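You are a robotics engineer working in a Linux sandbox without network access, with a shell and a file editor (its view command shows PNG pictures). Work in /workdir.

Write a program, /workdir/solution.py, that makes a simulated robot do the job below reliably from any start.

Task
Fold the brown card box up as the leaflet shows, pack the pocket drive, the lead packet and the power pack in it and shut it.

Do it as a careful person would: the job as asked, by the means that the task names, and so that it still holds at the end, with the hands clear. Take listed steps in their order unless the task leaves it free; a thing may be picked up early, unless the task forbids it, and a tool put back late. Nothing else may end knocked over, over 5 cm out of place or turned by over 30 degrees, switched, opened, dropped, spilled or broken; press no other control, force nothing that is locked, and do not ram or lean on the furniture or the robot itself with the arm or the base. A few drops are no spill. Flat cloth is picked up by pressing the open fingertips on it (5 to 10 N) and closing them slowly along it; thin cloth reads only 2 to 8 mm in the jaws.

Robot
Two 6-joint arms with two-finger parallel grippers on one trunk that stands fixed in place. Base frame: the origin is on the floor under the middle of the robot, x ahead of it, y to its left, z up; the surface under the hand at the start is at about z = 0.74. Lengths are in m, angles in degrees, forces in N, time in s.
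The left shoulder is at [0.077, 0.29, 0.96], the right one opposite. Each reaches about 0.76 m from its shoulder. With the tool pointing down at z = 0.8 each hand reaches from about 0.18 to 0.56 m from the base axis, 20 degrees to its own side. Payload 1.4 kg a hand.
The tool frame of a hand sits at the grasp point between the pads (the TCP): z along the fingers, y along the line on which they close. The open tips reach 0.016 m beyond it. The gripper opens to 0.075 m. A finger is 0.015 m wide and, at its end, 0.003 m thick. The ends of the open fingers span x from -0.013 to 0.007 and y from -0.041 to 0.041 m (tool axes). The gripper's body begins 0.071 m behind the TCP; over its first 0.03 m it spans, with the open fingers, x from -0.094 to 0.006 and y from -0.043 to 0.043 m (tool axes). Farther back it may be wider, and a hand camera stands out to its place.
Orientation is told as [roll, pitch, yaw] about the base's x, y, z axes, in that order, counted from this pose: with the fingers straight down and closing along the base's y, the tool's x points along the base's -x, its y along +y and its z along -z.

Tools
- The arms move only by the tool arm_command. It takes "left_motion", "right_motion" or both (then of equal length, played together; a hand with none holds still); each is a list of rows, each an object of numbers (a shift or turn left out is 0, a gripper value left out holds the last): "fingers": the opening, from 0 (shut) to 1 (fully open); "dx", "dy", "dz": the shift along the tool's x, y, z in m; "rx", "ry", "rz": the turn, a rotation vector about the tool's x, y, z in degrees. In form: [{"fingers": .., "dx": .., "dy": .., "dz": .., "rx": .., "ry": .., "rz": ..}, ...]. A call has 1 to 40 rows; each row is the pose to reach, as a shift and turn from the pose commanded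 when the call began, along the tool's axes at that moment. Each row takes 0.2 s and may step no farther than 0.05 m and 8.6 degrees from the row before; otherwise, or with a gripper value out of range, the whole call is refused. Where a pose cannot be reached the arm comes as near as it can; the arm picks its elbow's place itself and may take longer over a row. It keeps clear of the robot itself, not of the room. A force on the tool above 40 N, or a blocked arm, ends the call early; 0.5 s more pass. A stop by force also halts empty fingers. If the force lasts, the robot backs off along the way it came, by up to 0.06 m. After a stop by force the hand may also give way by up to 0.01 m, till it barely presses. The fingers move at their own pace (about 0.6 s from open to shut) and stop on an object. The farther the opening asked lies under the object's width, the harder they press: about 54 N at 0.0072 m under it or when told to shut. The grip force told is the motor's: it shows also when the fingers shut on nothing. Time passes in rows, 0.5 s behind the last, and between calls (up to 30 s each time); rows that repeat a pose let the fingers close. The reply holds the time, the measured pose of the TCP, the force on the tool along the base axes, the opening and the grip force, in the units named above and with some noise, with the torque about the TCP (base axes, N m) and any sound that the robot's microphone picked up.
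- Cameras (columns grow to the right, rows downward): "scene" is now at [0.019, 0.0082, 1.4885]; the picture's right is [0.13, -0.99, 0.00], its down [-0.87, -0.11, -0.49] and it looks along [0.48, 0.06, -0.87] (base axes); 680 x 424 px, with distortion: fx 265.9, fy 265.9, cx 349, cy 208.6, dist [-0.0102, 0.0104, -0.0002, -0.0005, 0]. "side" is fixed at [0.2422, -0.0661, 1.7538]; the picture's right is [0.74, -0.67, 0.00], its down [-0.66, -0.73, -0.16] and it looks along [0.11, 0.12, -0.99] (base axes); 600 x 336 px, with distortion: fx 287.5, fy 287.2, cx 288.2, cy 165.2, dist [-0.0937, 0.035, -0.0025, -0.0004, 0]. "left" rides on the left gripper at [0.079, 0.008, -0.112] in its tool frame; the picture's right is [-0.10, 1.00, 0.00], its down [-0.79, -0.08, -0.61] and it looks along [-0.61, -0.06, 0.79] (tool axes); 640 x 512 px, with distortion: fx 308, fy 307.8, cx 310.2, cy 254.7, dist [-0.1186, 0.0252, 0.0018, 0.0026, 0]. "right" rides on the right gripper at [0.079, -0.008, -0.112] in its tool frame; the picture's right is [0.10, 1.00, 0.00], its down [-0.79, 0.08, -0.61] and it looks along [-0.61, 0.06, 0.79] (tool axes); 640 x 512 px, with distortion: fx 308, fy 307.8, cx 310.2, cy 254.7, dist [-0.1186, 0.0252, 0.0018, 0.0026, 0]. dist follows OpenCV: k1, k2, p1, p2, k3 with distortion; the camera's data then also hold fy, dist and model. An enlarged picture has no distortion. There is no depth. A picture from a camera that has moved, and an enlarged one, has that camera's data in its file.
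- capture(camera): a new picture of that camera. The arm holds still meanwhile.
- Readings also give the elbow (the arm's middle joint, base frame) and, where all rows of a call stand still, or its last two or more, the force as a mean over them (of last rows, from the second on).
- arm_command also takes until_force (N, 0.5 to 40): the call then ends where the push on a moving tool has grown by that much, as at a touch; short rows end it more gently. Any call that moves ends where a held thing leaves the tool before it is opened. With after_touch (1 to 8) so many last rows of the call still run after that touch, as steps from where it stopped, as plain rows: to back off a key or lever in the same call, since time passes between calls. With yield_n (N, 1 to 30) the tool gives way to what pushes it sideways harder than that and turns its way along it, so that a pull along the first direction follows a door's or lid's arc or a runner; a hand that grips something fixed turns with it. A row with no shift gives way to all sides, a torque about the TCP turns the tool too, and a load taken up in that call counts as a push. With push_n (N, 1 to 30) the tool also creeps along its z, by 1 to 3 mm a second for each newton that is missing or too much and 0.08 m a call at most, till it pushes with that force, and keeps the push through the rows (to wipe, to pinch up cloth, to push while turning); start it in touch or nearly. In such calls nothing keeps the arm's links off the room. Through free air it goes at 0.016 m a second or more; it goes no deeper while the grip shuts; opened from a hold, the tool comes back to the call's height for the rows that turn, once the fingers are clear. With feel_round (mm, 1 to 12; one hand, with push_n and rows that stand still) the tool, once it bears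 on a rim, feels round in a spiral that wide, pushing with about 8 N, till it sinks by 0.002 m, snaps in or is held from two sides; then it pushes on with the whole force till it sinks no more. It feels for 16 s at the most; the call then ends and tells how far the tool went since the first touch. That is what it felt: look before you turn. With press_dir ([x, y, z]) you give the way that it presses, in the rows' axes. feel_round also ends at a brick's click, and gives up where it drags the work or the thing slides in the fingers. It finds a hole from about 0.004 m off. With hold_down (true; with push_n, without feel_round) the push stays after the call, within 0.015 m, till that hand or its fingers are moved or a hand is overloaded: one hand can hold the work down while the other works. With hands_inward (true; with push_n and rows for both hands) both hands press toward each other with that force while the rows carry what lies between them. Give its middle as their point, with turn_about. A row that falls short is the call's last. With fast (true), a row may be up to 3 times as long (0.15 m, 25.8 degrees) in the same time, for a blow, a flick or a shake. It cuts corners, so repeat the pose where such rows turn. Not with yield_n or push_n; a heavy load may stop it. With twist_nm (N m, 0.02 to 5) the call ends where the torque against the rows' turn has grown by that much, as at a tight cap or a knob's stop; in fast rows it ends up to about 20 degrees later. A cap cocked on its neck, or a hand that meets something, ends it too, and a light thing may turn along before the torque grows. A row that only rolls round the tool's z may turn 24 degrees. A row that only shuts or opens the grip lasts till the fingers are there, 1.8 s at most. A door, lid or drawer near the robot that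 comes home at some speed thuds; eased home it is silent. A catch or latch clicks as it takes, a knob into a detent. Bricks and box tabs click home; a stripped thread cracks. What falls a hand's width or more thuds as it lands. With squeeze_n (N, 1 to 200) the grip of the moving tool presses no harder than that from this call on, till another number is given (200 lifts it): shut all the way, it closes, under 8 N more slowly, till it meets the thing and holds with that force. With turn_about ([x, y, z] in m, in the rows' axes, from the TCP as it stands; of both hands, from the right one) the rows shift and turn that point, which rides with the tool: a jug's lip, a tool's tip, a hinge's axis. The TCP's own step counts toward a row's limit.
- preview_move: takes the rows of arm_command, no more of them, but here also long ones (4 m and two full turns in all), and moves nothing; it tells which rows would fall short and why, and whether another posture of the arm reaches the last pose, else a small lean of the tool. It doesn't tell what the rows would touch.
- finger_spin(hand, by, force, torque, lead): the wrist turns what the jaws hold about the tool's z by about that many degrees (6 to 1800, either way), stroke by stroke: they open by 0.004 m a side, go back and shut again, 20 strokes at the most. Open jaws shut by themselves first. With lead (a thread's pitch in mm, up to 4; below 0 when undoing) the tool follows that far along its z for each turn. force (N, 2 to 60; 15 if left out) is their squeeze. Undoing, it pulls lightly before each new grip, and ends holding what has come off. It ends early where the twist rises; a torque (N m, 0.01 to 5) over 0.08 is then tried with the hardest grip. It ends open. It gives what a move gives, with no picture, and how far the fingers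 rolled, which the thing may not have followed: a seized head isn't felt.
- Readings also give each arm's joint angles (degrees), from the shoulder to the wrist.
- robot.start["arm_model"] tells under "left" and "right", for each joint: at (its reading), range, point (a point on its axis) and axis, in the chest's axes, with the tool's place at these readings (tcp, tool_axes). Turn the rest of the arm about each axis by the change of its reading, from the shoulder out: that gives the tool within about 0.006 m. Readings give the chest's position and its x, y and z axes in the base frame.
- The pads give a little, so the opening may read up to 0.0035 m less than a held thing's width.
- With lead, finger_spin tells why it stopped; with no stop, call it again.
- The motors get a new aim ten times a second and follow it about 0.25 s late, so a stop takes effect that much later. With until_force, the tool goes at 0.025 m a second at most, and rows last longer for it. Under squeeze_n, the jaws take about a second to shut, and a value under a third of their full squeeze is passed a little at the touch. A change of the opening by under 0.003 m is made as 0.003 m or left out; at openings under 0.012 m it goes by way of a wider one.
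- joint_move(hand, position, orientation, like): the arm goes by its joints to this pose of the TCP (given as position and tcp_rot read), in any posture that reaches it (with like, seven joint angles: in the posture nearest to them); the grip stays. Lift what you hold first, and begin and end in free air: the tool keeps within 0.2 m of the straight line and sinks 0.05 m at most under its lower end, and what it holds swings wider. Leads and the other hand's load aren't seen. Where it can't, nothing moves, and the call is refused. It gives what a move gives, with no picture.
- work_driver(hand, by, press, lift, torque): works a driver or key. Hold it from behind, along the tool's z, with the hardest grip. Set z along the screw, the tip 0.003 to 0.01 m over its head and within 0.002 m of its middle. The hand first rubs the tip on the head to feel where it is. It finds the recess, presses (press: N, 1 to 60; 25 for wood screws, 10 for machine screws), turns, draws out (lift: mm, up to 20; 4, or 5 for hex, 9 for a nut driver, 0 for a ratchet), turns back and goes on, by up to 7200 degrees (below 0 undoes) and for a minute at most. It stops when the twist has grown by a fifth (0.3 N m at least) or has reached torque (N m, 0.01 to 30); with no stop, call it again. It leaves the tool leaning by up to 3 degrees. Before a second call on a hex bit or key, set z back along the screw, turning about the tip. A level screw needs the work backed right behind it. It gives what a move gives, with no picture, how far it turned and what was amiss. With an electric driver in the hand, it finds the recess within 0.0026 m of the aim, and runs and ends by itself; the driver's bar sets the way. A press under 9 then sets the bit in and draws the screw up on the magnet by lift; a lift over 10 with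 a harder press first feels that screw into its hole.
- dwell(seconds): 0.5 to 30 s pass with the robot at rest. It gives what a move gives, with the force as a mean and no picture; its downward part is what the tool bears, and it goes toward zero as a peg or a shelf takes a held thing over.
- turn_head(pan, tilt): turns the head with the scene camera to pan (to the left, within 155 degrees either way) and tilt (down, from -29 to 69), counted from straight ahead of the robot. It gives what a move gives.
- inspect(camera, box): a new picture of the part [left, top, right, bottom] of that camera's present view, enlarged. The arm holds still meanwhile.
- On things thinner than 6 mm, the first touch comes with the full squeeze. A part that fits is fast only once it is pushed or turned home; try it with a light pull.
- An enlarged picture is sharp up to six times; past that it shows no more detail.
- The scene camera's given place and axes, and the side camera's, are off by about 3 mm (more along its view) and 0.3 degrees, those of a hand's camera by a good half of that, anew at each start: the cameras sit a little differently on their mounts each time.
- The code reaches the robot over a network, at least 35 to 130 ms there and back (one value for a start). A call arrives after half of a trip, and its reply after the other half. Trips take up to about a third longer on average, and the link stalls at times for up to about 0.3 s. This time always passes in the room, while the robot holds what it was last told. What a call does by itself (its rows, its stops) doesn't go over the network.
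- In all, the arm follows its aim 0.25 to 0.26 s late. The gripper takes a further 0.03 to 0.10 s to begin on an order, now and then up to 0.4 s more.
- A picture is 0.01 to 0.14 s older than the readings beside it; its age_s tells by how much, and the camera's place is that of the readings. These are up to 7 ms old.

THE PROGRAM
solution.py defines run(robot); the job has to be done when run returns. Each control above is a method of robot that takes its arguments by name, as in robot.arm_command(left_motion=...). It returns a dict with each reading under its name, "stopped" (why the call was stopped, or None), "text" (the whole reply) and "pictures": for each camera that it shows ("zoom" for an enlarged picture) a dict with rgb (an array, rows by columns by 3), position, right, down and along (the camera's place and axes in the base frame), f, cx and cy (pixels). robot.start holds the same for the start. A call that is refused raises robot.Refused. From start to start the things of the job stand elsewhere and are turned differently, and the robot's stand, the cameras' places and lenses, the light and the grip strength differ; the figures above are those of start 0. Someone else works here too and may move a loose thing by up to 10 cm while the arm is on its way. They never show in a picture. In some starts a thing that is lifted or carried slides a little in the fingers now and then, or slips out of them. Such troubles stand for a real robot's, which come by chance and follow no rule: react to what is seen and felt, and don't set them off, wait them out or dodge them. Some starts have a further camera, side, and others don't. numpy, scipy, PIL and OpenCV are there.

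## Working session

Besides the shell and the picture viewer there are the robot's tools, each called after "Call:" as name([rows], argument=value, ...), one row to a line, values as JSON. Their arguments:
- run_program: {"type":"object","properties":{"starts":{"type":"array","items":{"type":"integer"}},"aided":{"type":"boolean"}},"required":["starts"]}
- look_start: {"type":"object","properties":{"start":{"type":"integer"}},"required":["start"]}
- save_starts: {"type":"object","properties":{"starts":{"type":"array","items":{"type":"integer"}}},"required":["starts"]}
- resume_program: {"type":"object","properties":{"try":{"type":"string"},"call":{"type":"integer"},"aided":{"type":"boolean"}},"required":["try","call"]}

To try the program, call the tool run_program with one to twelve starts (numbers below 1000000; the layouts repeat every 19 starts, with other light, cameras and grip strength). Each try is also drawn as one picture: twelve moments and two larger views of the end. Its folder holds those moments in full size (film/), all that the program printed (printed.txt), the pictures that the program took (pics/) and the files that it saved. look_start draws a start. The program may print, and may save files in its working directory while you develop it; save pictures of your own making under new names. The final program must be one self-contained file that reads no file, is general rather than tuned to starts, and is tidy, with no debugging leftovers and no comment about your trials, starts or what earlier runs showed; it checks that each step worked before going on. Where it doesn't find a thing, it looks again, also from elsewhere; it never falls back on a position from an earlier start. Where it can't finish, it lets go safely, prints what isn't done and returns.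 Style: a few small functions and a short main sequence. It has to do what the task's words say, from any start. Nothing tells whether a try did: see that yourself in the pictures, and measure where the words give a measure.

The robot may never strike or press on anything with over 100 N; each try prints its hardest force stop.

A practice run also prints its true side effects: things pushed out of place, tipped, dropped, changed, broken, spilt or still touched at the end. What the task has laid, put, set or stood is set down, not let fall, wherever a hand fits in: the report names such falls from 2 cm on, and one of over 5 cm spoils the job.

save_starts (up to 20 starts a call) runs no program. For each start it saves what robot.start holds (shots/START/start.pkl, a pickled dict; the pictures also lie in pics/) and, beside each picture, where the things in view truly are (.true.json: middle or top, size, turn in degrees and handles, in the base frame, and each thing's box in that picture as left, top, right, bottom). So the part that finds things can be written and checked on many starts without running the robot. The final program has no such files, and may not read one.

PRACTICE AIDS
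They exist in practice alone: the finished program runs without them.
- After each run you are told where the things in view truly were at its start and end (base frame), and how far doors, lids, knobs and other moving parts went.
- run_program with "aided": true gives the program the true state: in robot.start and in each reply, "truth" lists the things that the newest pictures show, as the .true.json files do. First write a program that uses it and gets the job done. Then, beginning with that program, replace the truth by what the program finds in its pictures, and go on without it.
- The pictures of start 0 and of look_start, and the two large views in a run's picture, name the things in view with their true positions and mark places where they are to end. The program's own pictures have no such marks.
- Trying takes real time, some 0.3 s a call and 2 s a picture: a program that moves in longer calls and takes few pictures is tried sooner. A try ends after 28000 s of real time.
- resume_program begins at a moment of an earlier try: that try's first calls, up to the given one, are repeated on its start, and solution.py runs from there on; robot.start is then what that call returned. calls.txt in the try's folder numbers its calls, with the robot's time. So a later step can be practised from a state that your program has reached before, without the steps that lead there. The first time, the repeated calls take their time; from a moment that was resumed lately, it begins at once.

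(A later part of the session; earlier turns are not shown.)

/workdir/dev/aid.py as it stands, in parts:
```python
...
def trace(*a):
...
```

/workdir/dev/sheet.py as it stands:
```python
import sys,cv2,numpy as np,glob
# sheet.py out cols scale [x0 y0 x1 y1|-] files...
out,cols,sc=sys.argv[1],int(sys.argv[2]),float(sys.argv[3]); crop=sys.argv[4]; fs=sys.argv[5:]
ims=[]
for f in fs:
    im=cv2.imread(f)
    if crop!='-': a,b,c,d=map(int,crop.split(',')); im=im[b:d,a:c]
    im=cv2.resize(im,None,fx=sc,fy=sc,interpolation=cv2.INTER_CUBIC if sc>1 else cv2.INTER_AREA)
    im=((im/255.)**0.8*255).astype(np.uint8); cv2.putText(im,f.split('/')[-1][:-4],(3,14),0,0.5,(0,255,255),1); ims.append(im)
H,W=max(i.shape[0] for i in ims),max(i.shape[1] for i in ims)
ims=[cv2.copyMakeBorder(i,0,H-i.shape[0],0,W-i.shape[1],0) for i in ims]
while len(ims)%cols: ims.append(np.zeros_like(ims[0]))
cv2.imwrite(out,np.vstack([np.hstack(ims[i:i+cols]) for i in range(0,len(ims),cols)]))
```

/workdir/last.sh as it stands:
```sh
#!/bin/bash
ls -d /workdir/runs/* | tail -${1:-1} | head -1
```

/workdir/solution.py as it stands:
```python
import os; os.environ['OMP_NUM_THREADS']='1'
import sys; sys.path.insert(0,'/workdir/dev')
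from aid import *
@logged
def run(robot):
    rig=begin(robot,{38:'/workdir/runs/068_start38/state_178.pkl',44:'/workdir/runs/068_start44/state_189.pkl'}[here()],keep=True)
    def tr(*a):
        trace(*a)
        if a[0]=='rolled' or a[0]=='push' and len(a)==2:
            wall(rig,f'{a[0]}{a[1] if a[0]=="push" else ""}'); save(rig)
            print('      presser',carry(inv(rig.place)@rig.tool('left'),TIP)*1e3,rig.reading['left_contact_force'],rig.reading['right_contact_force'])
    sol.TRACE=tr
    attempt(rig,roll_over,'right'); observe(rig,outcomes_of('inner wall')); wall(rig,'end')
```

```bash
cd /workdir; cat $(./last.sh)/log.txt | cut -c1-220 | tail -8; sed -n 95,135p runs/068_start46/log.txt | cut -c1-200; ls runs/068_start46/pics | sed -n '1,400p' | tail -60 | tr '\n' ' '; cat runs/068_start46/calls.txt | sed -n 322,342p | cut -c1-160
```

```text
238 push6 fw=90.1 wt=90.2 iw=90.4 w=9.5 g=6.0 tip [-67.8 -30.4   8.7] up [-0.6 -3.7] box [-0.1  3. ] 0 clicks 0
      presser [-57.3  96.6  34.9] [0.1, -4.1, 20.2] [-1.8, 1.5, 9.7]
rolled 15.5 0
240 rolled fw=90.6 wt=90.4 iw=88.6 w=15.5 g=0.0 tip [-69.1 -29.3  11.2] up [-0.3 -4.4] box [-0.1  3. ] 0 clicks 0
      presser [-56.8  96.9  34.6] [0.8, -2.9, 20.5] [-0.9, -0.1, -1.7]
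Setback: the tabs do not click home
247 SEEN 0.81 fw=90 iw=92 lbe=89 lfe=90 ls=90 rbe=84 rfe=90 rs=90 wt=87 at [356.6  12.7] 54.2 TRUE wt=91
248 end fw=89.3 wt=90.6 iw=nan w=75.0 g=0.1 tip [-262.9 -123.4  276.8] up [-31.   -4.1] box [-3.1 -0.3] 0 clicks 0
  thing lead packet scene 0.31 [ 569.7 -188.9] -0
277 STEP lead packet pack 0 t=735
  plan r lp 21 up -34,0 cam -94,0 tip 10,56,9 | False
  look lp 0.47 [-1. -2.] -2
  look lp 0.46 [-1. -0.] -0
grip lead packet 42.0 41.3
  look lp 0.32 [-3.  -2.7] 2
292 SEEN 0.73 bw=38 flap=74 fw=90 iw=92 lbe=93 lfe=90 ls=90 lw=94 rbe=91 rfe=90 rs=90 rw=86 wt=87 at [383.3 -11. ] 47.7 TRUE lw=89
300 SEEN 0.84 bw=38 flap=73 fw=90 iw=92 lbe=91 lfe=90 ls=90 lw=94 rbe=88 rfe=90 rs=90 rw=89 wt=87 at [382.1 -11.4] 47.5 TRUE lw=89
  thing lead packet scene 0.55 [349.3  35.6] 44
  thing pocket drive scene 0.23 [ 445.7 -187.9] 178
302 STEP pocket drive pack 0 t=763
  plan r pd 13 up -17,0 cam -98,0 tip 8,-50,9 | False
  look pd 0.24 [-1.1  2. ] 2
  look pd 0.24 [2. 1.] 0
grip pocket drive 54.0 53.7
  look pd 0.20 [7.8 0.4] 2
316 SEEN 0.71 bw=38 flap=74 fw=90 iw=92 lbe=92 lfe=90 ls=90 lw=93 rbe=89 rfe=90 rs=90 rw=89 wt=87 at [383.1 -11.4] 47.6
324 SEEN 0.80 bw=39 flap=74 fw=90 iw=92 lbe=91 lfe=90 ls=90 lw=94 rbe=89 rfe=90 rs=90 rw=90 wt=87 at [382.1 -11.3] 47.6 TRUE lw=89
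  thing pocket drive scene 0.14 [432.4 -33.2] -136
  thing power pack scene 0.15 [294.7 297.1] -178
326 STEP power pack pack 0 t=788
  plan l pp 23 up 0,0 cam 0,100 tip 5,7,8 | False
  look pp 0.14 [-3.1 -3.9] -2
  look pp 0.00 [-22.  10.] -2
Setback: the power pack has moved
336 SEEN 0.82 bw=38 flap=74 fw=90 iw=92 lbe=91 lfe=90 ls=90 lw=93 rbe=89 rfe=90 rs=90 rw=90 wt=87 at [382.1 -11.6] 47.6 TRUE lw=89
  thing power pack scene 0.06 [238.7 308.1] -4
  thing power pack scene 0.05 [424.2 -32.9] 46
  thing power pack left 0.00 [241.7 194.1] -148
  thing power pack left 0.06 [374.2  74.1] -28
  thing power pack right 0.15 [237.7 304.1] 174
339 STEP power pack pack 1 t=798
  plan l pp 41 up 0,0 cam 0,100 tip 5,7,8 | False
  look pp 0.06 [-3.6 -4.4] 2
Setback: the power pack has moved
347 SEEN 0.82 bw=40 flap=74 fw=90 iw=92 lbe=92 lfe=90 ls=90 lw=93 rbe=88 rfe=90 rs=90 rw=91 wt=87 at [381.4 -12. ] 47.6 TRUE lw=89
  thing power pack scene 0.06 [238.7 308.1] -4
  thing power pack scene 0.05 [371.2  71.1] -52
  thing power pack left 0.00 [240.7 193.1] -150
  thing power pack left 0.06 [373.2  72.1] -28
382_zoom.json 382_zoom.png 383_zoom.json 383_zoom.png 384_zoom.json 384_zoom.png 385_zoom.json 385_zoom.png 386_zoom.json 386_zoom.png 388_zoom.json 388_zoom.png 392_zoom.json 392_zoom.png 393_zoom.json 393_zoom.png 394_zoom.json 394_zoom.png 395_zoom.json 395_zoom.png 396_zoom.json 396_zoom.png 397_zoom.json 397_zoom.png 399_zoom.json 399_zoom.png 403_zoom.json 403_zoom.png 404_zoom.json 404_zoom.png 405_zoom.json 405_zoom.png 406_zoom.json 406_zoom.png 407_zoom.json 407_zoom.png 408_zoom.json 408_zoom.png 410_zoom.json 410_zoom.png 415_zoom.json 415_zoom.png 416_zoom.json 416_zoom.png 417_zoom.json 417_zoom.png 418_zoom.json 418_zoom.png 419_zoom.json 419_zoom.png 420_zoom.json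 420_zoom.png 422_zoom.json 422_zoom.png 426_zoom.json 426_zoom.png 427_zoom.json 427_zoom.png 428_zoom.json 428_zoom.png 322 788.3 s inspect
323 788.4 s inspect
324 788.5 s inspect
325 788.8 s inspect
326 788.9 s inspect
327 791.4 s arm_command
328 791.5 s inspect
329 792.7 s arm_command
330 792.8 s inspect
331 796.9 s arm_command
332 797.7 s joint_move
333 798.5 s joint_move
334 798.5 s inspect
335 798.6 s inspect
336 798.8 s inspect
337 799.1 s inspect
338 799.4 s inspect
339 799.7 s inspect
340 805.0 s arm_command
341 805.1 s inspect
342 811.8 s arm_command
```

```bash
cd /workdir; cat $(./last.sh)/log.txt | cut -c1-180 | grep -v presser; cat $(./last.sh)/printed.txt | head; sed -n 186,196p $(./last.sh)/calls.txt; grep -n "clicks\|heard" dev/src/30_rig.py dev/aid.py
```

```text
  plan r fw 12 up -22,-9 cam 0,100 tip -144,-28,44 | False
  plan l lbe 16 up 0,34 cam 0,94 tip 71,83,31 | False
  plan l fw 57 up 34,32 cam -94,12 tip -67,85,47 | False
192 pushheld fw=15.8 wt=31.3 iw=nan w=0.0 g=0.2 tip [-266.9 -106.9  278.3] up [-31.1  -2.6] box [-4.3  0.2] 0 clicks 0
rolled 8.5 0
204 rolled fw=90.0 wt=69.3 iw=110.8 w=8.5 g=50.7 tip [-68.6 -27.5  11.9] up [-0.6 -5.2] box [-2.9 -0. ] 0 clicks 0
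208 push25 fw=89.9 wt=71.0 iw=109.1 w=8.7 g=27.1 tip [-69.6 -28.9  10.9] up [-0.2 -4.6] box [-2.9 -0. ] 0 clicks 0
210 push15 fw=90.0 wt=79.9 iw=100.6 w=9.1 g=16.8 tip [-69.9 -29.6   9.7] up [-0.6 -4.1] box [-2.9 -0. ] 0 clicks 0
212 push10 fw=90.1 wt=80.0 iw=100.5 w=9.2 g=10.6 tip [-69.9 -29.9   9.7] up [ 0.  -4.2] box [-2.9 -0. ] 0 clicks 0
214 push6 fw=90.1 wt=80.1 iw=100.4 w=9.4 g=6.0 tip [-69.7 -30.2   9.1] up [-0.1 -4. ] box [-2.9 -0. ] 0 clicks 0
rolled 16.4 0
216 rolled fw=90.4 wt=80.6 iw=98.4 w=16.4 g=0.0 tip [-68.9 -29.   12.3] up [-0.5 -4.2] box [-2.9 -0. ] 0 clicks 0
220 push25 fw=89.6 wt=81.8 iw=98.8 w=8.9 g=27.0 tip [-68.5 -29.7  10.5] up [-0.4 -4.1] box [-1.2  1.1] 0 clicks 0
222 push15 fw=89.6 wt=82.3 iw=98.2 w=9.1 g=16.1 tip [-68.5 -30.   10.5] up [-0.4 -4.1] box [-1.2  1.1] 0 clicks 0
224 push10 fw=89.8 wt=86.1 iw=94.5 w=9.3 g=11.1 tip [-68.4 -29.9  10.2] up [-0.7 -3.9] box [-1.2  1.1] 0 clicks 0
226 push6 fw=89.9 wt=86.7 iw=94.0 w=9.4 g=6.2 tip [-68.1 -30.    9. ] up [-0.5 -3.7] box [-1.2  1.1] 0 clicks 0
rolled 16.4 0
228 rolled fw=90.6 wt=87.4 iw=93.0 w=16.4 g=0.1 tip [-68.5 -29.3  11.8] up [-0.3 -4.2] box [-1.2  1.1] 0 clicks 0
232 push25 fw=89.5 wt=88.6 iw=92.1 w=8.9 g=26.7 tip [-68.1 -30.2  10. ] up [-0.6 -3.9] box [-0.1  3. ] 0 clicks 0
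234 push15 fw=89.8 wt=89.0 iw=91.6 w=9.2 g=16.5 tip [-67.9 -29.9   9.9] up [-0.4 -3.9] box [-0.1  3. ] 0 clicks 0
236 push10 fw=90.0 wt=89.9 iw=90.7 w=9.3 g=11.3 tip [-67.9 -30.2   9.7] up [-0.5 -3.9] box [-0.1  3. ] 0 clicks 0
238 push6 fw=90.1 wt=90.2 iw=90.4 w=9.5 g=6.0 tip [-67.8 -30.4   8.7] up [-0.6 -3.7] box [-0.1  3. ] 0 clicks 0
rolled 15.5 0
240 rolled fw=90.6 wt=90.4 iw=88.6 w=15.5 g=0.0 tip [-69.1 -29.3  11.2] up [-0.3 -4.4] box [-0.1  3. ] 0 clicks 0
Setback: the tabs do not click home
247 SEEN 0.81 fw=90 iw=92 lbe=89 lfe=90 ls=90 rbe=84 rfe=90 rs=90 wt=87 at [356.6  12.7] 54.2 TRUE wt=91
248 end fw=89.3 wt=90.6 iw=nan w=75.0 g=0.1 tip [-262.9 -123.4  276.8] up [-31.   -4.1] box [-3.1 -0.3] 0 clicks 0
186 456.9 s arm_command
187 457.0 s inspect
188 457.1 s inspect
189 457.2 s inspect
190 462.4 s arm_command
191 466.1 s arm_command
192 466.3 s inspect
193 471.9 s arm_command
194 473.7 s arm_command
195 474.9 s arm_command
196 476.0 s arm_command
dev/src/30_rig.py:22:        self.box, self.mat, self.things, self.packed, self.clicks, self.effort = None, None, {}, set(), 0, 0
dev/src/30_rig.py:48:        self.clicks += 'click' in reply['text']
dev/aid.py:57:            if any(w in l for w in('sound','click','thud','heard')): print('   ',rig.n,l[:200])
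dev/aid.py:110:    print(rig.n,tag,' '.join(f'{SH(k)}={a.get(k,np.nan):.1f}' for k in FRONT),f"w={rig.reading[hand+'_width']*1e3:.1f} g={rig.reading[hand+'_gripper_force']}",'tip',carry(L,TIP)*1e3,'up',-L[:2,2]*57.3,'box',D[:2,3]*1e3,z and z[1],'clicks',rig.clicks)
```

```bash
cd /workdir; python dev/sheet.py /tmp/a.png 3 0.7 - runs/068_start46/pics/{328,330,334,341,335,336}_zoom.png
```

```text
[ WARN:0@0.008] global loadsave.cpp:275 findDecoder imread_('runs/068_start46/pics/328_zoom.png'): can't open/read file: check file path/integrity
Traceback (most recent call last):
  File "/workdir/dev/sheet.py", line 8, in <module>
    im=cv2.resize(im,None,fx=sc,fy=sc,interpolation=cv2.INTER_CUBIC if sc>1 else cv2.INTER_AREA)
cv2.error: OpenCV(4.12.0) /io/opencv/modules/imgproc/src/resize.cpp:4208: error: (-215:Assertion failed) !ssize.empty() in function 'resize'
```

View /tmp/a.png

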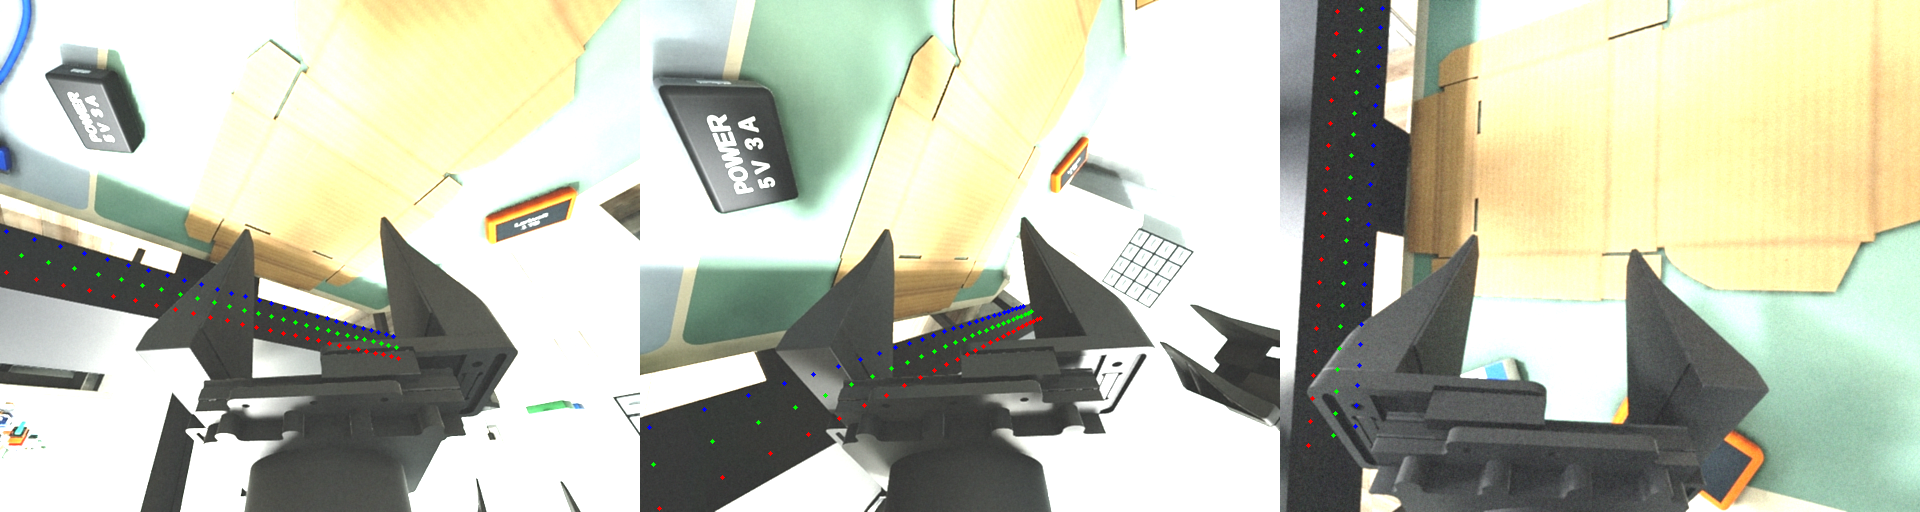

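```bash
cd /workdir; python - <<'EOF'
s=open('solution.py').read()
s=s.replace("        trace(*a)\n","        trace(*a)\n        if a[0]=='push' and a[1]==6: print('   real clicks',rig.clicks); rig.clicks+=1\n")
open('solution.py','w').write(s)
EOF
ls runs/068_start46/pics | grep png | tr '\n' ' ' | cut -c1-3000 | tail -c 1500; echo; grep -c inspect runs/068_start46/calls.txt; wc -l runs/068_start46/calls.txt; ls runs/068_start46/pics/*.png | wc -l
```

```text
png 134_zoom.png 135_zoom.png 144_zoom.png 145_zoom.png 146_zoom.png 155_zoom.png 156_zoom.png 157_zoom.png 165_zoom.png 166_zoom.png 167_zoom.png 177_zoom.png 178_zoom.png 179_zoom.png 187_zoom.png 188_zoom.png 189_zoom.png 193_zoom.png 194_zoom.png 195_zoom.png 203_zoom.png 204_zoom.png 205_zoom.png 209_zoom.png 210_zoom.png 211_zoom.png 219_zoom.png 220_zoom.png 221_zoom.png 247_zoom.png 248_zoom.png 249_zoom.png 252_zoom.png 253_zoom.png 254_zoom.png 263_zoom.png 264_zoom.png 265_zoom.png 273_zoom.png 274_zoom.png 275_zoom.png 279_zoom.png 280_zoom.png 281_zoom.png 289_zoom.png 290_zoom.png 291_zoom.png 294_zoom.png 295_zoom.png 296_zoom.png 304_zoom.png 305_zoom.png 306_zoom.png 309_zoom.png 310_zoom.png 311_zoom.png 319_zoom.png 320_zoom.png 321_zoom.png 322_zoom.png 324_zoom.png 326_zoom.png 334_zoom.png 335_zoom.png 336_zoom.png 337_zoom.png 344_zoom.png 345_zoom.png 346_zoom.png 347_zoom.png 348_zoom.png 350_zoom.png 352_zoom.png 359_zoom.png 360_zoom.png 361_zoom.png 362_zoom.png 368_zoom.png 369_zoom.png 370_zoom.png 371_zoom.png 372_zoom.png 374_zoom.png 376_zoom.png 381_zoom.png 382_zoom.png 383_zoom.png 384_zoom.png 385_zoom.png 386_zoom.png 388_zoom.png 392_zoom.png 393_zoom.png 394_zoom.png 395_zoom.png 396_zoom.png 397_zoom.png 399_zoom.png 403_zoom.png 404_zoom.png 405_zoom.png 406_zoom.png 407_zoom.png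 408_zoom.png 410_zoom.png 415_zoom.png 416_zoom.png 417_zoom.png 418_zoom.png 419_zoom.png 420_zoom.png 422_zoom.png 426_zoom.png 427_zoom.png 428_zoom.png 

154
383 runs/068_start46/calls.txt
158
```

Call:
resume_program(try="068_start44", call=189, aided=true)

```text
start 44: the program ran to its end; ended at 529 s after 36 calls; force stops 0; side effects: none; picture: runs/072_start44/film.png
truly, at the start (base frame, m): brown card box middle [0.307, 0.045, 0.741], turned -101.0 degrees; pocket drive middle [0.267, -0.172, 0.748], turned -70.0 degrees; brown card box inside top [0.308, 0.045, 0.743], turned -101.0 degrees; lead packet middle [0.569, -0.171, 0.751], turned 143.0 degrees; power pack middle [0.44, 0.293, 0.753], turned -90.0 degrees; brown card box left side middle [0.33, 0.161, 0.741], turned to 0.0 degrees (shut 90.0, open 0.0); brown card box left front ear middle [0.234, 0.18, 0.741], turned to -0.0 degrees (shut 90.0, open 0.0); brown card box left back ear middle [0.423, 0.142, 0.741], turned to 0.0 degrees (shut 90.0, open 0.0); brown card box front wall middle [0.213, 0.064, 0.741], turned to -0.0 degrees (shut 90.0, open 0.0); brown card box back wall middle [0.401, 0.027, 0.741], turned to -0.0 degrees (shut 90.0, open 0.0); brown card box wall top middle [0.188, 0.069, 0.741], turned to -0.0 degrees (shut 90.0, open 0.0); brown card box inner wall middle [0.164, 0.074, 0.741], turned to 0.0 degrees (shut 90.0, open 0.0); brown card box right side middle [0.284, -0.071, 0.741], turned to 0.0 degrees (shut 90.0, open 0.0); brown card box right back ear middle [0.377, -0.089, 0.741], turned to 0.0 degrees (shut 90.0, open 0.0); brown card box left lid wing middle [0.513, 0.115, 0.741], turned to 0.0 degrees (shut 90.0, open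 0.0); brown card box lid middle [0.489, 0.009, 0.741], turned to 0.0 degrees (shut 90.0, open 0.0)
truly, at the end (base frame, m): brown card box middle [0.364, 0.005, 0.742], turned -34.0 degrees; pocket drive middle [0.444, -0.195, 0.748], turned 0.0 degrees; brown card box inside top [0.365, 0.006, 0.743], turned -34.0 degrees; lead packet middle [0.565, -0.196, 0.751], turned 180.0 degrees; power pack middle [0.292, 0.296, 0.753], turned -179.0 degrees; brown card box left lid wing middle [0.38, 0.222, 0.742], turned to 0.0 degrees (shut 90.0, open 0.0); blue usb lead middle [0.355, 0.365, 0.743]; brown card box wall top middle [0.324, -0.054, 0.785], turned to 89.4 degrees (shut 90.0, open 0.0); blue usb plug middle [0.2, 0.378, 0.744], turned -90.0 degrees; brown card box left back ear middle [0.343, 0.104, 0.763], turned to 90.2 degrees (shut 90.0, open 0.0); red usb lead middle [0.355, 0.407, 0.743]; brown card box right front ear middle [0.382, -0.093, 0.763], turned to 89.5 degrees (shut 90.0, open 0.0); brown card box front wall middle [0.322, -0.057, 0.763], turned to 89.3 degrees (shut 90.0, open 0.0); red usb plug middle [0.2, 0.42, 0.744], turned -90.0 degrees; brown card box inner wall middle [0.326, -0.051, 0.763], turned to 89.6 degrees (shut 90.0, open 0.0); brown card box left side middle [0.283, 0.059, 0.763], turned to 89.1 degrees (shut 90.0, open 0.0)
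truly, parts that move: brown card box left side turns from 90 (shut) to 0 (open) degrees: 0 at the start, 0 to 92.2 on the way, 89.1 at the end; brown card box left front ear turns from 90 (shut) to 0 (open) degrees: -0 at the start, -0 to 90.4 on the way, 90.4 at the end; brown card box left back ear turns from 90 (shut) to 0 (open) degrees: 0 at the start, 0 to 90.8 on the way, 90.2 at the end; brown card box front wall turns from 90 (shut) to 0 (open) degrees: -0 at the start, -0 to 90.6 on the way, 89.3 at the end; brown card box back wall turns from 90 (shut) to 0 (open) degrees: -0 at the start, -0.9 to 0.5 on the way, -0 at the end; brown card box wall top turns from 90 (shut) to 0 (open) degrees: -0 at the start, -0 to 89.4 on the way, 89.4 at the end; brown card box inner wall turns from 90 (shut) to 0 (open) degrees: 0 at the start, 0 to 110 on the way, 89.6 at the end; brown card box right side turns from 90 (shut) to 0 (open) degrees: 0 at the start, 0 to 89.1 on the way, 89.1 at the end
```

```bash
cd /workdir; cat $(./last.sh)/log.txt | cut -c1-180 | tail -22
```

```text
stop stopped in row 2 (right hand): the held thing left the tool; the commanded pose is now the measured one [] [] [[-1.6, -0.1, 1.4], [-0.5, -0.2, 0.9]]
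rolled 8.6 1
205 rolled fw=89.9 wt=70.1 iw=110.0 w=8.6 g=50.9 tip [-66.8 -27.8   8.2] up [-0.7 -5.2] box [0.1 0.8] 0 clicks 1
      presser [72.4 65.8 12.9] [-0.8, 0.0, 4.2] [4.5, 0.9, 7.1]
209 push25 fw=89.9 wt=71.2 iw=108.9 w=8.7 g=27.0 tip [-68.  -29.4   7. ] up [-0.6 -4.6] box [-0.1 -0.6] 1 clicks 1
      presser [-28.3 143.1  23.7] [0.5, 0.4, 0.2] [2.2, 1.6, 13.0]
211 push15 fw=89.9 wt=71.3 iw=108.8 w=8.9 g=16.2 tip [-67.8 -29.1   7. ] up [-0.4 -4.6] box [-0.1 -0.6] 0 clicks 1
      presser [-28.3 143.1  23.7] [0.5, 0.4, 1.6] [-1.5, 0.1, 12.3]
213 push10 fw=89.9 wt=71.8 iw=108.3 w=9.1 g=10.7 tip [-68.  -29.9   6.7] up [-0.5 -4.5] box [-0.1 -0.6] 0 clicks 1
      presser [-28.3 143.1  23.7] [-1.6, -0.6, 1.0] [1.1, 2.6, 11.6]
   real clicks 1
215 push6 fw=89.8 wt=72.5 iw=107.7 w=9.3 g=5.9 tip [-68.4 -30.3   5. ] up [-0.6 -4.1] box [-0.1 -0.6] 0 clicks 2
      presser [-28.4 143.1  23.7] [0.0, -0.2, 1.5] [-0.7, 1.6, 9.0]
rolled 16.3 2
217 rolled fw=89.7 wt=72.0 iw=106.6 w=16.3 g=0.1 tip [-70.2 -28.4   7.1] up [ 0.1 -4.6] box [-1.8 -1.7] 0 clicks 2
      presser [-28.3 143.2  23.6] [-0.3, 0.1, 0.7] [-1.7, -0.8, 1.0]
  plan r fw 4 up 0,0 cam -100,0 tip -67,-40,45 | False
    219 heard: click, click
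220 pushtop fw=90.6 wt=89.4 iw=89.7 w=0.0 g=39.5 tip [-64.  -40.6  40.2] up [-0.1  0.1] box [-1.8 -1.7] 0 clicks 3
      presser [187.9 196.8 293. ] [-0.7, -0.9, -0.2] [-1.5, 0.5, 30.1]
224 SEEN 0.81 fw=90 iw=92 lbe=88 lfe=90 ls=90 rbe=85 rfe=90 rs=90 wt=87 at [365.9   7.7] 56.1
225 end fw=89.3 wt=89.4 iw=89.6 w=0.0 g=39.6 tip [-267.3 -103.7  274.1] up [-30.9  -2.9] box [-3.3  0. ] 0 clicks 3
```

```bash
cd /workdir; cat $(./last.sh)/log.txt | cut -c1-260 | head -12; sed -n 1,135p dev/src/30_rig.py
```

```text
  plan r fw 12 up -22,-9 cam 0,100 tip -144,-28,44 | False
  plan l lbe 16 up 0,34 cam 0,94 tip 71,83,31 | False
  plan l fw 57 up 34,32 cam -94,12 tip -67,85,47 | False
192 pushheld fw=15.8 wt=31.3 iw=nan w=0.0 g=0.2 tip [-266.9 -106.9  278.3] up [-31.1  -2.6] box [-4.3  0.2] 0 clicks 0
      presser [71.  64.5 11.4] [1.3, -1.8, 15.0] [0.2, 0.5, -0.5]
   real clicks 0
stop stopped in row 2 (right hand): the held thing left the tool; the commanded pose is now the measured one [] [] [[-1.6, -0.1, 1.4], [-0.5, -0.2, 0.9]]
rolled 8.6 1
205 rolled fw=89.9 wt=70.1 iw=110.0 w=8.6 g=50.9 tip [-66.8 -27.8   8.2] up [-0.7 -5.2] box [0.1 0.8] 0 clicks 1
      presser [72.4 65.8 12.9] [-0.8, 0.0, 4.2] [4.5, 0.9, 7.1]
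209 push25 fw=89.9 wt=71.2 iw=108.9 w=8.7 g=27.0 tip [-68.  -29.4   7. ] up [-0.6 -4.6] box [-0.1 -0.6] 1 clicks 1
      presser [-28.3 143.1  23.7] [0.5, 0.4, 0.2] [2.2, 1.6, 13.0]
PLATE = (-0.2, -0.4, 0.81), (0.17, 0.4, 0.86)  # two corners of the plate that the robot's arms stand on


def given_camera(picture):
    axes = np.transpose([picture['right'], picture['down'], picture['along']])
    return pose(Rotation.from_matrix(axes).as_matrix(), picture['position'])


class Rig:
    """The robot, moved along lists of joint positions, and what is known of the table."""

    def __init__(self, robot):
        self.robot, self.reading = robot, robot.start
        chest = np.array(robot.start['chest position'])
        self.lenses = robot.start['pictures']
        self.head = given_camera(self.lenses['scene'])
        self.arms = {hand: Arm(robot.start['arm_model'][hand], chest,
                               inv(self.read_tool(hand)) @ given_camera(self.lenses[hand])) for hand in HANDS}
        self.aim = {hand: self.joints(hand) for hand in HANDS}
        self.opening = {hand: robot.start[f'{hand}_width'] for hand in HANDS}
        self.queue, self.adrift = {hand: [] for hand in HANDS}, set()
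        self.box, self.mat, self.things, self.packed, self.clicks, self.effort = None, None, {}, set(), 0, 0
        self.fixtures = {'table': between((-1, -1, 0), (2, 1, TABLE)),
                         'plate': between(*PLATE),
                         **{hand: between((0, 0.3 * s - 0.06, 0.86), (0.12, 0.3 * s + 0.06, 1)) for hand, s in SIGN.items()}}

    @property
    def place(self):
        return self.box['floor']

    def set_box(self, box):
        """Take on a new state of the box; what is packed goes along with it."""
        change, self.box = box['floor'] @ inv(self.place), box
        self.things = {name: (change @ frame if name in self.packed else frame, half)
                       for name, (frame, half) in self.things.items()}

    def read_tool(self, hand):
        rotation = Rotation.from_euler('xyz', self.reading[f'{hand}_tcp_rot'], degrees=True).as_matrix()
        return pose(rotation @ DOWN, self.reading[f'{hand}_position'])

    def joints(self, hand):
        return self.arms[hand].inverse(self.read_tool(hand))[0]

    def tool(self, hand):
        return self.arms[hand].true_pose(self.joints(hand))

    def note(self, reply):
        self.clicks += 'click' in reply['text']
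        return reply

    def wait(self, seconds):
        self.reading = self.note(self.robot.dwell(seconds=seconds))

    def turn_head(self, pan, tilt):
        self.robot.turn_head(pan=pan, tilt=tilt)
        self.head = given_camera(self.robot.capture(camera='scene')['pictures']['scene'])

    def jump(self, hand, joints):
        """Go through free air to these joints; the robot's own aim is then known exactly."""
        tool = self.arms[hand].forward(joints)[0]
        angles = Rotation.from_matrix(tool[:3, :3] @ DOWN).as_euler('xyz', degrees=True)
        self.reading = self.note(self.robot.joint_move(hand=hand, position=tool[:3, 3].tolist(), orientation=angles.tolist()))
        self.aim[hand] = joints
        self.adrift.discard(hand)

    def add(self, hand, tools, step=0.01, opening=None, force=None, point=TIP):
        """Queue rows of `step` through true poses, each with an opening and a force at `point`."""
        arm, rows, tools = self.arms[hand], self.queue[hand], np.reshape(tools, (-1, 4, 4))
        joints, width = rows[-1] if rows else (self.aim[hand], self.opening[hand])
        widths = np.broadcast_to(width if opening is None else opening, len(tools))
        forces = np.broadcast_to(0 * Z if force is None else force, (len(tools), 3))
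        for tool, goal_width, push in zip(tools, widths, forces):
            goal, count, excess = arm.joints_for(tool, push, point), 0, 2
            while excess > 1:
                count = max(count + 1, int(np.ceil(count * excess)))
                between = [arm.forward(q)[0] for q in np.linspace(joints, goal, count + 1)]
                moves = np.array([mismatch(a, b) for a, b in zip(between[1:], between)])
                excess = max(np.linalg.norm(moves[:, :3], axis=1).max() / step,
                             np.degrees(np.linalg.norm(moves[:, 3:], axis=1).max()) / min(8.3, step * 600))
            rows += zip(np.linspace(joints, goal, count + 1)[1:], np.linspace(width, goal_width, count + 1)[1:])
            joints, width = goal, goal_width

    def stay(self, hand, count, opening=None):
        joints, width = self.queue[hand][-1] if self.queue[hand] else (self.aim[hand], self.opening[hand])
        self.queue[hand] += [(joints, width if opening is None else opening)] * count

    def align(self):
        """Let the hand with fewer rows queued wait for the other."""
        for hand in HANDS:
            self.stay(hand, len(self.queue[OTHER[hand]]) - len(self.queue[hand]))

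    def rows_of(self, hand, steps):
        start, rows = inv(self.arms[hand].forward(self.aim[hand])[0]), []
        for joints, width in steps:
            move = mismatch(start @ self.arms[hand].forward(joints)[0], np.eye(4))
            values = [*move[:3], *np.degrees(move[3:]), min(width / MAX_OPENING, 1)]
            rows.append(dict(zip(('dx', 'dy', 'dz', 'rx', 'ry', 'rz', 'fingers'), map(float, values))))
        return rows

    def play(self, **options):
        """Carry out the queued rows of both hands together, going on after a slip or a wait for the other arm."""
        movers, hitches = [hand for hand in HANDS if self.queue[hand]], 0
        self.align()
        queue, self.queue = self.queue, {hand: [] for hand in HANDS}
        while queue['left']:
            motions = {f'{hand}_motion': self.rows_of(hand, queue[hand][:40]) for hand in movers}
            self.reading = self.note(self.robot.arm_command(**motions, **options))
            short = {hand: text for key, text in self.reading.items() for hand in HANDS if key.startswith(f'{hand} hand')}
            trouble = self.reading['stopped'] or ' '.join(short.values())
            done = min(int((re.findall(r'row (\d+)', trouble) + [40])[0]), len(queue['left']))
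            for hand in movers:
                self.aim[hand], self.opening[hand] = queue[hand][done - 1]
            if trouble:
                TRACE('stop', *short, trouble, [self.tool(h)[:3, 3] * 1e3 for h in short], [self.tool(h)[:3, 0] * 100 for h in short], [self.reading[f'{hand}_contact_force'] for hand in HANDS])
                self.aim.update({hand: self.joints(hand) for hand in (movers if self.reading['stopped'] else short)})
                self.adrift.update(short)
                hitches, done = hitches + 1, done - 1
                if hitches > 3 or not re.search('left the tool|other arm', trouble):
                    raise Setback(f'a hand was stopped: {trouble}')
                for hand in HANDS:
                    joints, width = queue[hand][done]
                    queue[hand][done:done] = [(q, width) for q in np.linspace(self.aim[hand], joints, 4)[1:-1]]
            queue = {hand: queue[hand][done:] for hand in HANDS}

    def bound_for(self, hand):
        """The true poses that a hand's queued rows lead through."""
        return np.array([self.tool(hand)] + [self.arms[hand].true_pose(joints) for joints, _ in self.queue[hand]])


class Rehearsal(Rig):
    """A copy of the rig, with the box elsewhere, that plans an action and stops short of moving."""

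    def __init__(self, rig, place):
        vars(self).update(vars(rig), effort=0)
        self.set_box({**rig.box, 'floor': place})
```

```bash
cd /workdir; grep -n "^stop" runs/06[2-8]_*/log.txt | cut -c1-250; sed -n 135,256p dev/src/30_rig.py
```

```text
runs/064_start20/log.txt:18:stop stopped in row 8 (left hand): the held thing left the tool; the commanded pose is now the measured one [[1.7, -1.4, -0.2], [0.7, 0.4, -0.2]]
runs/064_start20/log.txt:133:stop stopped in row 2 (right hand): the held thing left the tool; the commanded pose is now the measured one [[0.0, -0.3, -1.2], [9.1, 0.8, -1.4]]
runs/064_start21/log.txt:26:stop stopped in row 6 (right hand): the held thing left the tool; the commanded pose is now the measured one [[0.3, 1.2, 0.5], [3.7, 0.4, -1.3]]
runs/064_start21/log.txt:35:stop stopped in row 2 (right hand): the held thing left the tool; the commanded pose is now the measured one [[-0.1, 0.3, -0.8], [0.6, 0.6, 0.7]]
runs/064_start21/log.txt:49:stop stopped in row 5 (right hand): the force on the tool passed its limit at 47 N (the readings are from after the stop); the commanded pose is now the measured one [[5.9, -2.9, -6.1], [1.4, -1.7, 10.6]]
runs/064_start21/log.txt:58:stop stopped in row 15 (right hand): the force on the tool passed its limit at 46 N (the readings are from after the stop); the commanded pose is now the measured one [[3.2, -2.0, -5.7], [0.9, -1.3, 12.1]]
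runs/064_start21/log.txt:63:stop stopped in row 16 (right hand): the force on the tool passed its limit at 47 N (the readings are from after the stop); the commanded pose is now the measured one [[3.3, -1.6, -5.6], [2.4, -3.1, 14.9]]
runs/064_start22/log.txt:88:stop row 5 (row 5: the arm would meet the other arm; short by 0.019 m and 0.0 degrees) [[0.3, -0.1, -0.4], [-0.4, -0.9, 15.6]]
runs/064_start22/log.txt:89:stop row 1 (row 1: the arm would meet the other arm; short by 0.006 m and 0.0 degrees) [[0.1, 0.1, -1.1], [-0.1, -1.3, 17.0]]
runs/064_start22/log.txt:90:stop row 2 (row 2: the arm would meet the other arm; short by 0.005 m and 0.0 degrees) [[0.4, 0.4, -1.3], [0.8, -1.1, 17.4]]
runs/064_start22/log.txt:91:stop row 4 (row 4: the arm would meet the other arm; short by 0.004 m and 0.0 degrees) [[0.2, -0.8, 1.3], [-0.1, -0.5, 17.4]]
runs/064_start32/log.txt:108:stop stopped in row 2 (right hand): the held thing left the tool; the commanded pose is now the measured one [[2.5, 0.5, 2.0], [0.1, -0.7, 1.7]]
runs/065_start32/log.txt:26:stop
runs/068_start38/log.txt:60:stop stopped in row 2 (right hand): the held thing left the tool; the commanded pose is now the measured one [[-0.1, 0.9, 0.4], [0.3, -0.5, 1.5]]
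runs/068_start41/log.txt:20:stop stopped in row 2 (right hand): the held thing left the tool; the commanded pose is now the measured one [[0.3, 0.5, 0.8], [2.6, -1.0, -0.4]]
runs/068_start41/log.txt:36:stop stopped in row 8 (right hand): the held thing left the tool; the commanded pose is now the measured one [[1.5, -0.2, 0.2], [5.7, -0.8, -1.2]]
runs/068_start42/log.txt:16:stop stopped in row 8 (right hand): the held thing left the tool; the commanded pose is now the measured one [[-0.5, -0.2, -1.9], [0.0, -0.3, -0.2]]
runs/068_start42/log.txt:28:stop row 3 (row 3: the arm would meet the other arm; short by 0.004 m and 0.0 degrees) [[7.1, 1.0, 0.7], [-2.9, -2.3, 15.9]]
runs/068_start42/log.txt:29:stop row 1 (row 1: the arm would meet the other arm; short by 0.009 m and 2.0 degrees) [[6.8, 1.9, -0.2], [-3.0, -3.3, 16.6]]
runs/068_start42/log.txt:30:stop row 2 (row 2: the arm would meet the other arm; short by 0.006 m and 1.0 degrees) [[6.8, 2.2, 0.1], [-1.9, -2.3, 16.6]]
runs/068_start42/log.txt:31:stop row 2 (row 2: the arm would meet the other arm; short by 0.004 m and 1.0 degrees) [[6.5, 1.8, 0.7], [-2.5, -2.6, 16.1]]
runs/068_start42/log.txt:33:stop row 6 (row 6: the arm would meet the other arm; short by 0.015 m and 0.0 degrees) [[-1.7, 0.6, -0.5], [-2.6, -2.4, 16.0]]
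runs/068_start42/log.txt:34:stop row 1 (row 1: the arm would meet the other arm; short by 0.003 m and 1.0 degrees) [[3.1, -1.9, -1.1], [-2.7, -1.5, 16.2]]
runs/068_start42/log.txt:35:stop row 2 (row 2: the arm would meet the other arm; short by 0.003 m and 1.0 degrees) [[2.5, -1.7, 0.7], [-3.0, -1.4, 16.3]]
runs/068_start42/log.txt:36:stop row 3 (row 3: the arm would meet the other arm; short by 0.004 m and 1.0 degrees) [[2.3, -1.2, -0.3], [-3.1, -1.4, 16.3]]
runs/068_start42/log.txt:37:stop row 6 (row 6: the arm would meet the other arm; short by 0.014 m and 0.0 degrees) [[1.5, -1.1, -0.5], [-3.1, -1.5, 16.0]]
runs/068_start42/log.txt:38:stop row 1 (row 1: the arm would meet the other arm; short by 0.005 m and 0.0 degrees) [[2.2, -0.3, -0.7], [-2.5, -0.8, 16.1]]
runs/068_start42/log.txt:39:stop row 2 (row 2: the arm would meet the other arm; short by 0.004 m and 0.0 degrees) [[2.6, -0.9, 0.1], [-3.6, -2.3, 16.3]]
runs/068_start42/log.txt:40:stop row 3 (row 3: the arm would meet the other arm; short by 0.003 m and 0.0 degrees) [[1.8, -1.4, -1.1], [-3.1, -2.0, 16.6]]
runs/068_start42/log.txt:41:stop row 6 (row 6: the arm would meet the other arm; short by 0.015 m and 0.0 degrees) [[1.5, -0.1, -0.5], [-2.7, -1.8, 16.1]]
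runs/068_start42/log.txt:42:stop row 1 (row 1: the arm would meet the other arm; short by 0.005 m and 0.0 degrees) [[1.8, -0.3, -0.3], [-2.2, -1.3, 16.4]]
runs/068_start42/log.txt:43:stop row 2 (row 2: the arm would meet the other arm; short by 0.004 m and 0.0 degrees) [[1.6, -1.5, -1.0], [-1.8, -1.7, 15.4]]
runs/068_start42/log.txt:44:stop row 4 (row 4: the arm would meet the other arm; short by 0.004 m and 0.0 degrees) [[1.7, -1.2, -0.7], [-3.4, -1.2, 16.1]]
runs/068_start44/log.txt:72:stop stopped in row 2 (right hand): the held thing left the tool; the commanded pose is now the measured one [[0.4, 0.7, 0.6], [-0.1, -0.6, 0.5]]
runs/068_start44/log.txt:73:stop stopped in row 1 (right hand): the held thing left the tool; the commanded pose is now the measured one [[3.2, -2.6, 2.3], [-0.7, -1.2, 2.2]]
runs/068_start44/log.txt:74:stop stopped in row 4 (right hand): the held thing left the tool; the commanded pose is now the measured one [[-0.3, -0.4, 0.5], [-0.3, -0.1, 0.2]]
runs/068_start44/log.txt:76:stop row 7 (row 7: the arm would meet the robot's body; short by 0.005 m and 1.0 degrees) [[0.2, -1.2, 0.9], [-0.6, -0.3, -0.1]]
runs/068_start44/log.txt:78:stop row 16 (row 16: the arm would meet the robot's body; short by 0.012 m and 0.0 degrees) [[-0.8, 0.7, -1.6], [-0.2, 0.9, -1.0]]
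runs/068_start44/log.txt:79:stop row 16 (row 16: the arm would meet the robot's body; short by 0.01 m and 0.0 degrees) [[4.7, -1.4, -1.4], [-1.4, -0.2, -0.9]]
runs/068_start44/log.txt:85:stop stopped in row 4 (right hand): the held thing left the tool; the commanded pose is now the measured one [[-0.4, 0.5, 2.2], [-0.6, -0.3, 0.7]]
        self.set_box({**rig.box, 'floor': place})

    def align(self, *_):
        raise StopIteration

    add = align

    def effort_of(self, action, *arguments):
        try:
            action(self, *arguments)
        except StopIteration:
            return self.effort
        except Setback:
            return np.inf


# ---------------------------------------------------------------- planning

def orientations(most=65):
    """A grid of tool rotations that point downward, and for each the direction up to the wrist."""
    leans = [(a, b, 0) for a in range(-70, 71, 10) for b in range(-70, 71, 10) if np.hypot(a, b) <= most]
    tilts = Rotation.from_rotvec(leans, degrees=True).as_matrix()
    grid = (tilts[:, None] @ turn(Z, np.arange(-160.0, 161, 20)) @ DOWN).reshape(-1, 3, 3)
    return grid, -grid[:, :, 2]


def degrees_between(a, b):
    return np.degrees(np.arccos(np.clip(unit(a) @ unit(b), -1, 1)))


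MARGIN = np.r_[np.clip(0.002 - (hand_balls(0)[:, 2] - TIP[2]) * 0.16, 0, 0.02), [0.025] * 6]


def obstacles(rig, box):
    change = box['floor'] @ inv(rig.place)
    packed = {name: (change @ rig.things[name][0], rig.things[name][1]) for name in rig.packed}
    return {**rig.fixtures, **rig.things, **packed, **panel_blocks(box)}


def crowding(balls, blocks, touch=(), others=None):
    """How far the balls reach into their margin round the obstacles: 0 is clear, 1 is touching."""
    centres, radii = balls[..., :3], balls[..., 3]
    worst = np.zeros(radii.shape)
    for name, block in blocks.items():
        depth = 1 - (block_distance(centres, block) - radii) / MARGIN
        if name in touch:
            depth[..., :FINGER_BALLS] = 0
        elif name == 'table' or name in PANELS and abs(block[0][2, 3] - TABLE) < CARD:
            depth[..., :FINGER_BALLS] -= 0.003 / MARGIN[:FINGER_BALLS]
        worst = np.maximum(worst, depth)
    if others is not None:
        near = worst.max(-1) < 1
        squares = (centres[near] ** 2).sum(-1)[..., None] + (others[:, :3] ** 2).sum(-1) - 2 * centres[near] @ others[:, :3].T
        gaps = (np.sqrt(np.abs(squares, dtype=np.float32)) - others[:, 3].astype(np.float32)).min(-1) - radii[near]
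        worst[near] = np.maximum(worst[near], 1 - gaps / 0.03)
    return worst.max(-1)


def ranked(rig, hand, paths, taste, opening, states=None, touch=(), others=None):
    """Yield the numbers and costs of clear paths (candidates x steps of poses), the cheapest first."""
    arm, steps = rig.arms[hand], paths.shape[1]
    numbers = np.flatnonzero(np.isfinite(taste))
    joints, slack, _ = arm.inverse(paths[numbers])
    fit = (slack.min(1) > 4) & (np.abs(np.diff(joints, axis=1)).max((1, 2), initial=0) < 1.5)
    cost = (np.asarray(taste)[numbers] + 3 * np.maximum(14 - slack.min(1), 0)
            + 2 * np.maximum(np.degrees(joints[..., 2]).max(1) - 150, 0))
    order = np.argsort(np.where(fit, cost, np.inf))[:fit.sum()]
    numbers, cost = numbers[order], np.r_[cost[order], [np.inf] * 41]
    scenes, waiting = [obstacles(rig, state) for state in states or [rig.box] * steps], []
    for first in range(0, len(numbers), 40):
        batch = np.arange(first, min(first + 40, len(numbers)))
        crowd = np.zeros(len(batch))
        for k in sorted(range(steps), key=lambda k: k % 3 != 1):
            if len(batch):
                crowd = np.maximum(crowd, crowding(arm.balls(paths[numbers[batch], k], opening)[1], scenes[k], touch, others))
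                batch, crowd = batch[crowd < 0.85], crowd[crowd < 0.85]
        waiting = sorted(waiting + list(zip(cost[batch] + 100 * crowd ** 2, numbers[batch])))
        while waiting and waiting[0][0] <= cost[first + 40]:
            yield waiting.pop(0)[::-1]


def allowed(rig, hand, tools, load):
    """Whether the commands for pressing down in these poses stay within the joints' range and off the robot's plate."""
    arm = rig.arms[hand]
    slack, balls = arm.balls(np.array([arm.forward(arm.joints_for(tool, -load * Z))[0] for tool in tools]), 0.02)
    return slack.min() > 0.7 and (block_distance(balls[..., :3], rig.fixtures['plate']) > balls[..., 3]).all()


def swept(rig, hand, path, opening):
    """A thinned set of balls over all that an arm passes through on a path."""
    balls = rig.arms[hand].balls(np.reshape(path, (-1, 4, 4)), opening)[1].reshape(-1, 4)
    return balls[np.unique(np.round(balls / (0.016, 0.016, 0.016, 0.01)), axis=0, return_index=True)[1]]


def standing(rig, hand):
    return swept(rig, hand, rig.tool(hand), rig.opening[hand])


def travel(rig, hand, goal, opening=None):
    """Queue the clearest of a few routes through free air, after the other hand's rows if need be."""
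    arm, start, other = rig.arms[hand], rig.bound_for(hand)[-1], OTHER[hand]
    width, ahead = max(rig.opening[hand], opening or 0), rig.bound_for(other)
    ahead = ahead[min(len(rig.queue[hand]), len(ahead) - 1):]
    others = swept(rig, other, ahead[::-2], MAX_OPENING), swept(rig, other, ahead[-1], MAX_OPENING)
    blocks, away, routes = obstacles(rig, rig.box), unit((goal - ahead[-1])[:3, 3] * (1, 1, 0)), []
    for aside, wait, rise, drop in itertools.product((0, 0.06, 0.12), range(len(ahead) < 2, 2), *[(0, 0.06, 0.13)] * 2):
        stops = [shifted(start, Z * rise + away * aside * (rise > 0)), shifted(goal, Z * drop + away * aside), goal]
        joints, slack, _ = arm.inverse(np.array([start] + stops))
        if slack[1:3].min() < min(2, slack[0] - 1e-6) and rise + drop + aside:
            continue
        way = np.concatenate([np.linspace(a, b, n + 2)[1:-1] for a, b, n in zip(joints, joints[1:], (2, 12, 2))])
        balls = arm.balls(np.array([arm.forward(q)[0] for q in way]), width)[1]
        crowd = np.maximum(crowding(balls, blocks), 1.2 * crowding(balls, {}, others=others[wait])).max()
        routes.append((crowd + rise + drop + aside + 0.1 * wait, len(routes), crowd, wait, stops[0 if rise else 1:]))
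        if crowd < 0.05 or aside and min(routes)[2] < 0.5:
            break
    *_, crowd, wait, stops = min(routes)
    TRACE('route', hand, crowd)
    if wait:
        rig.align()
    rig.add(hand, stops, 0.045, opening)
```

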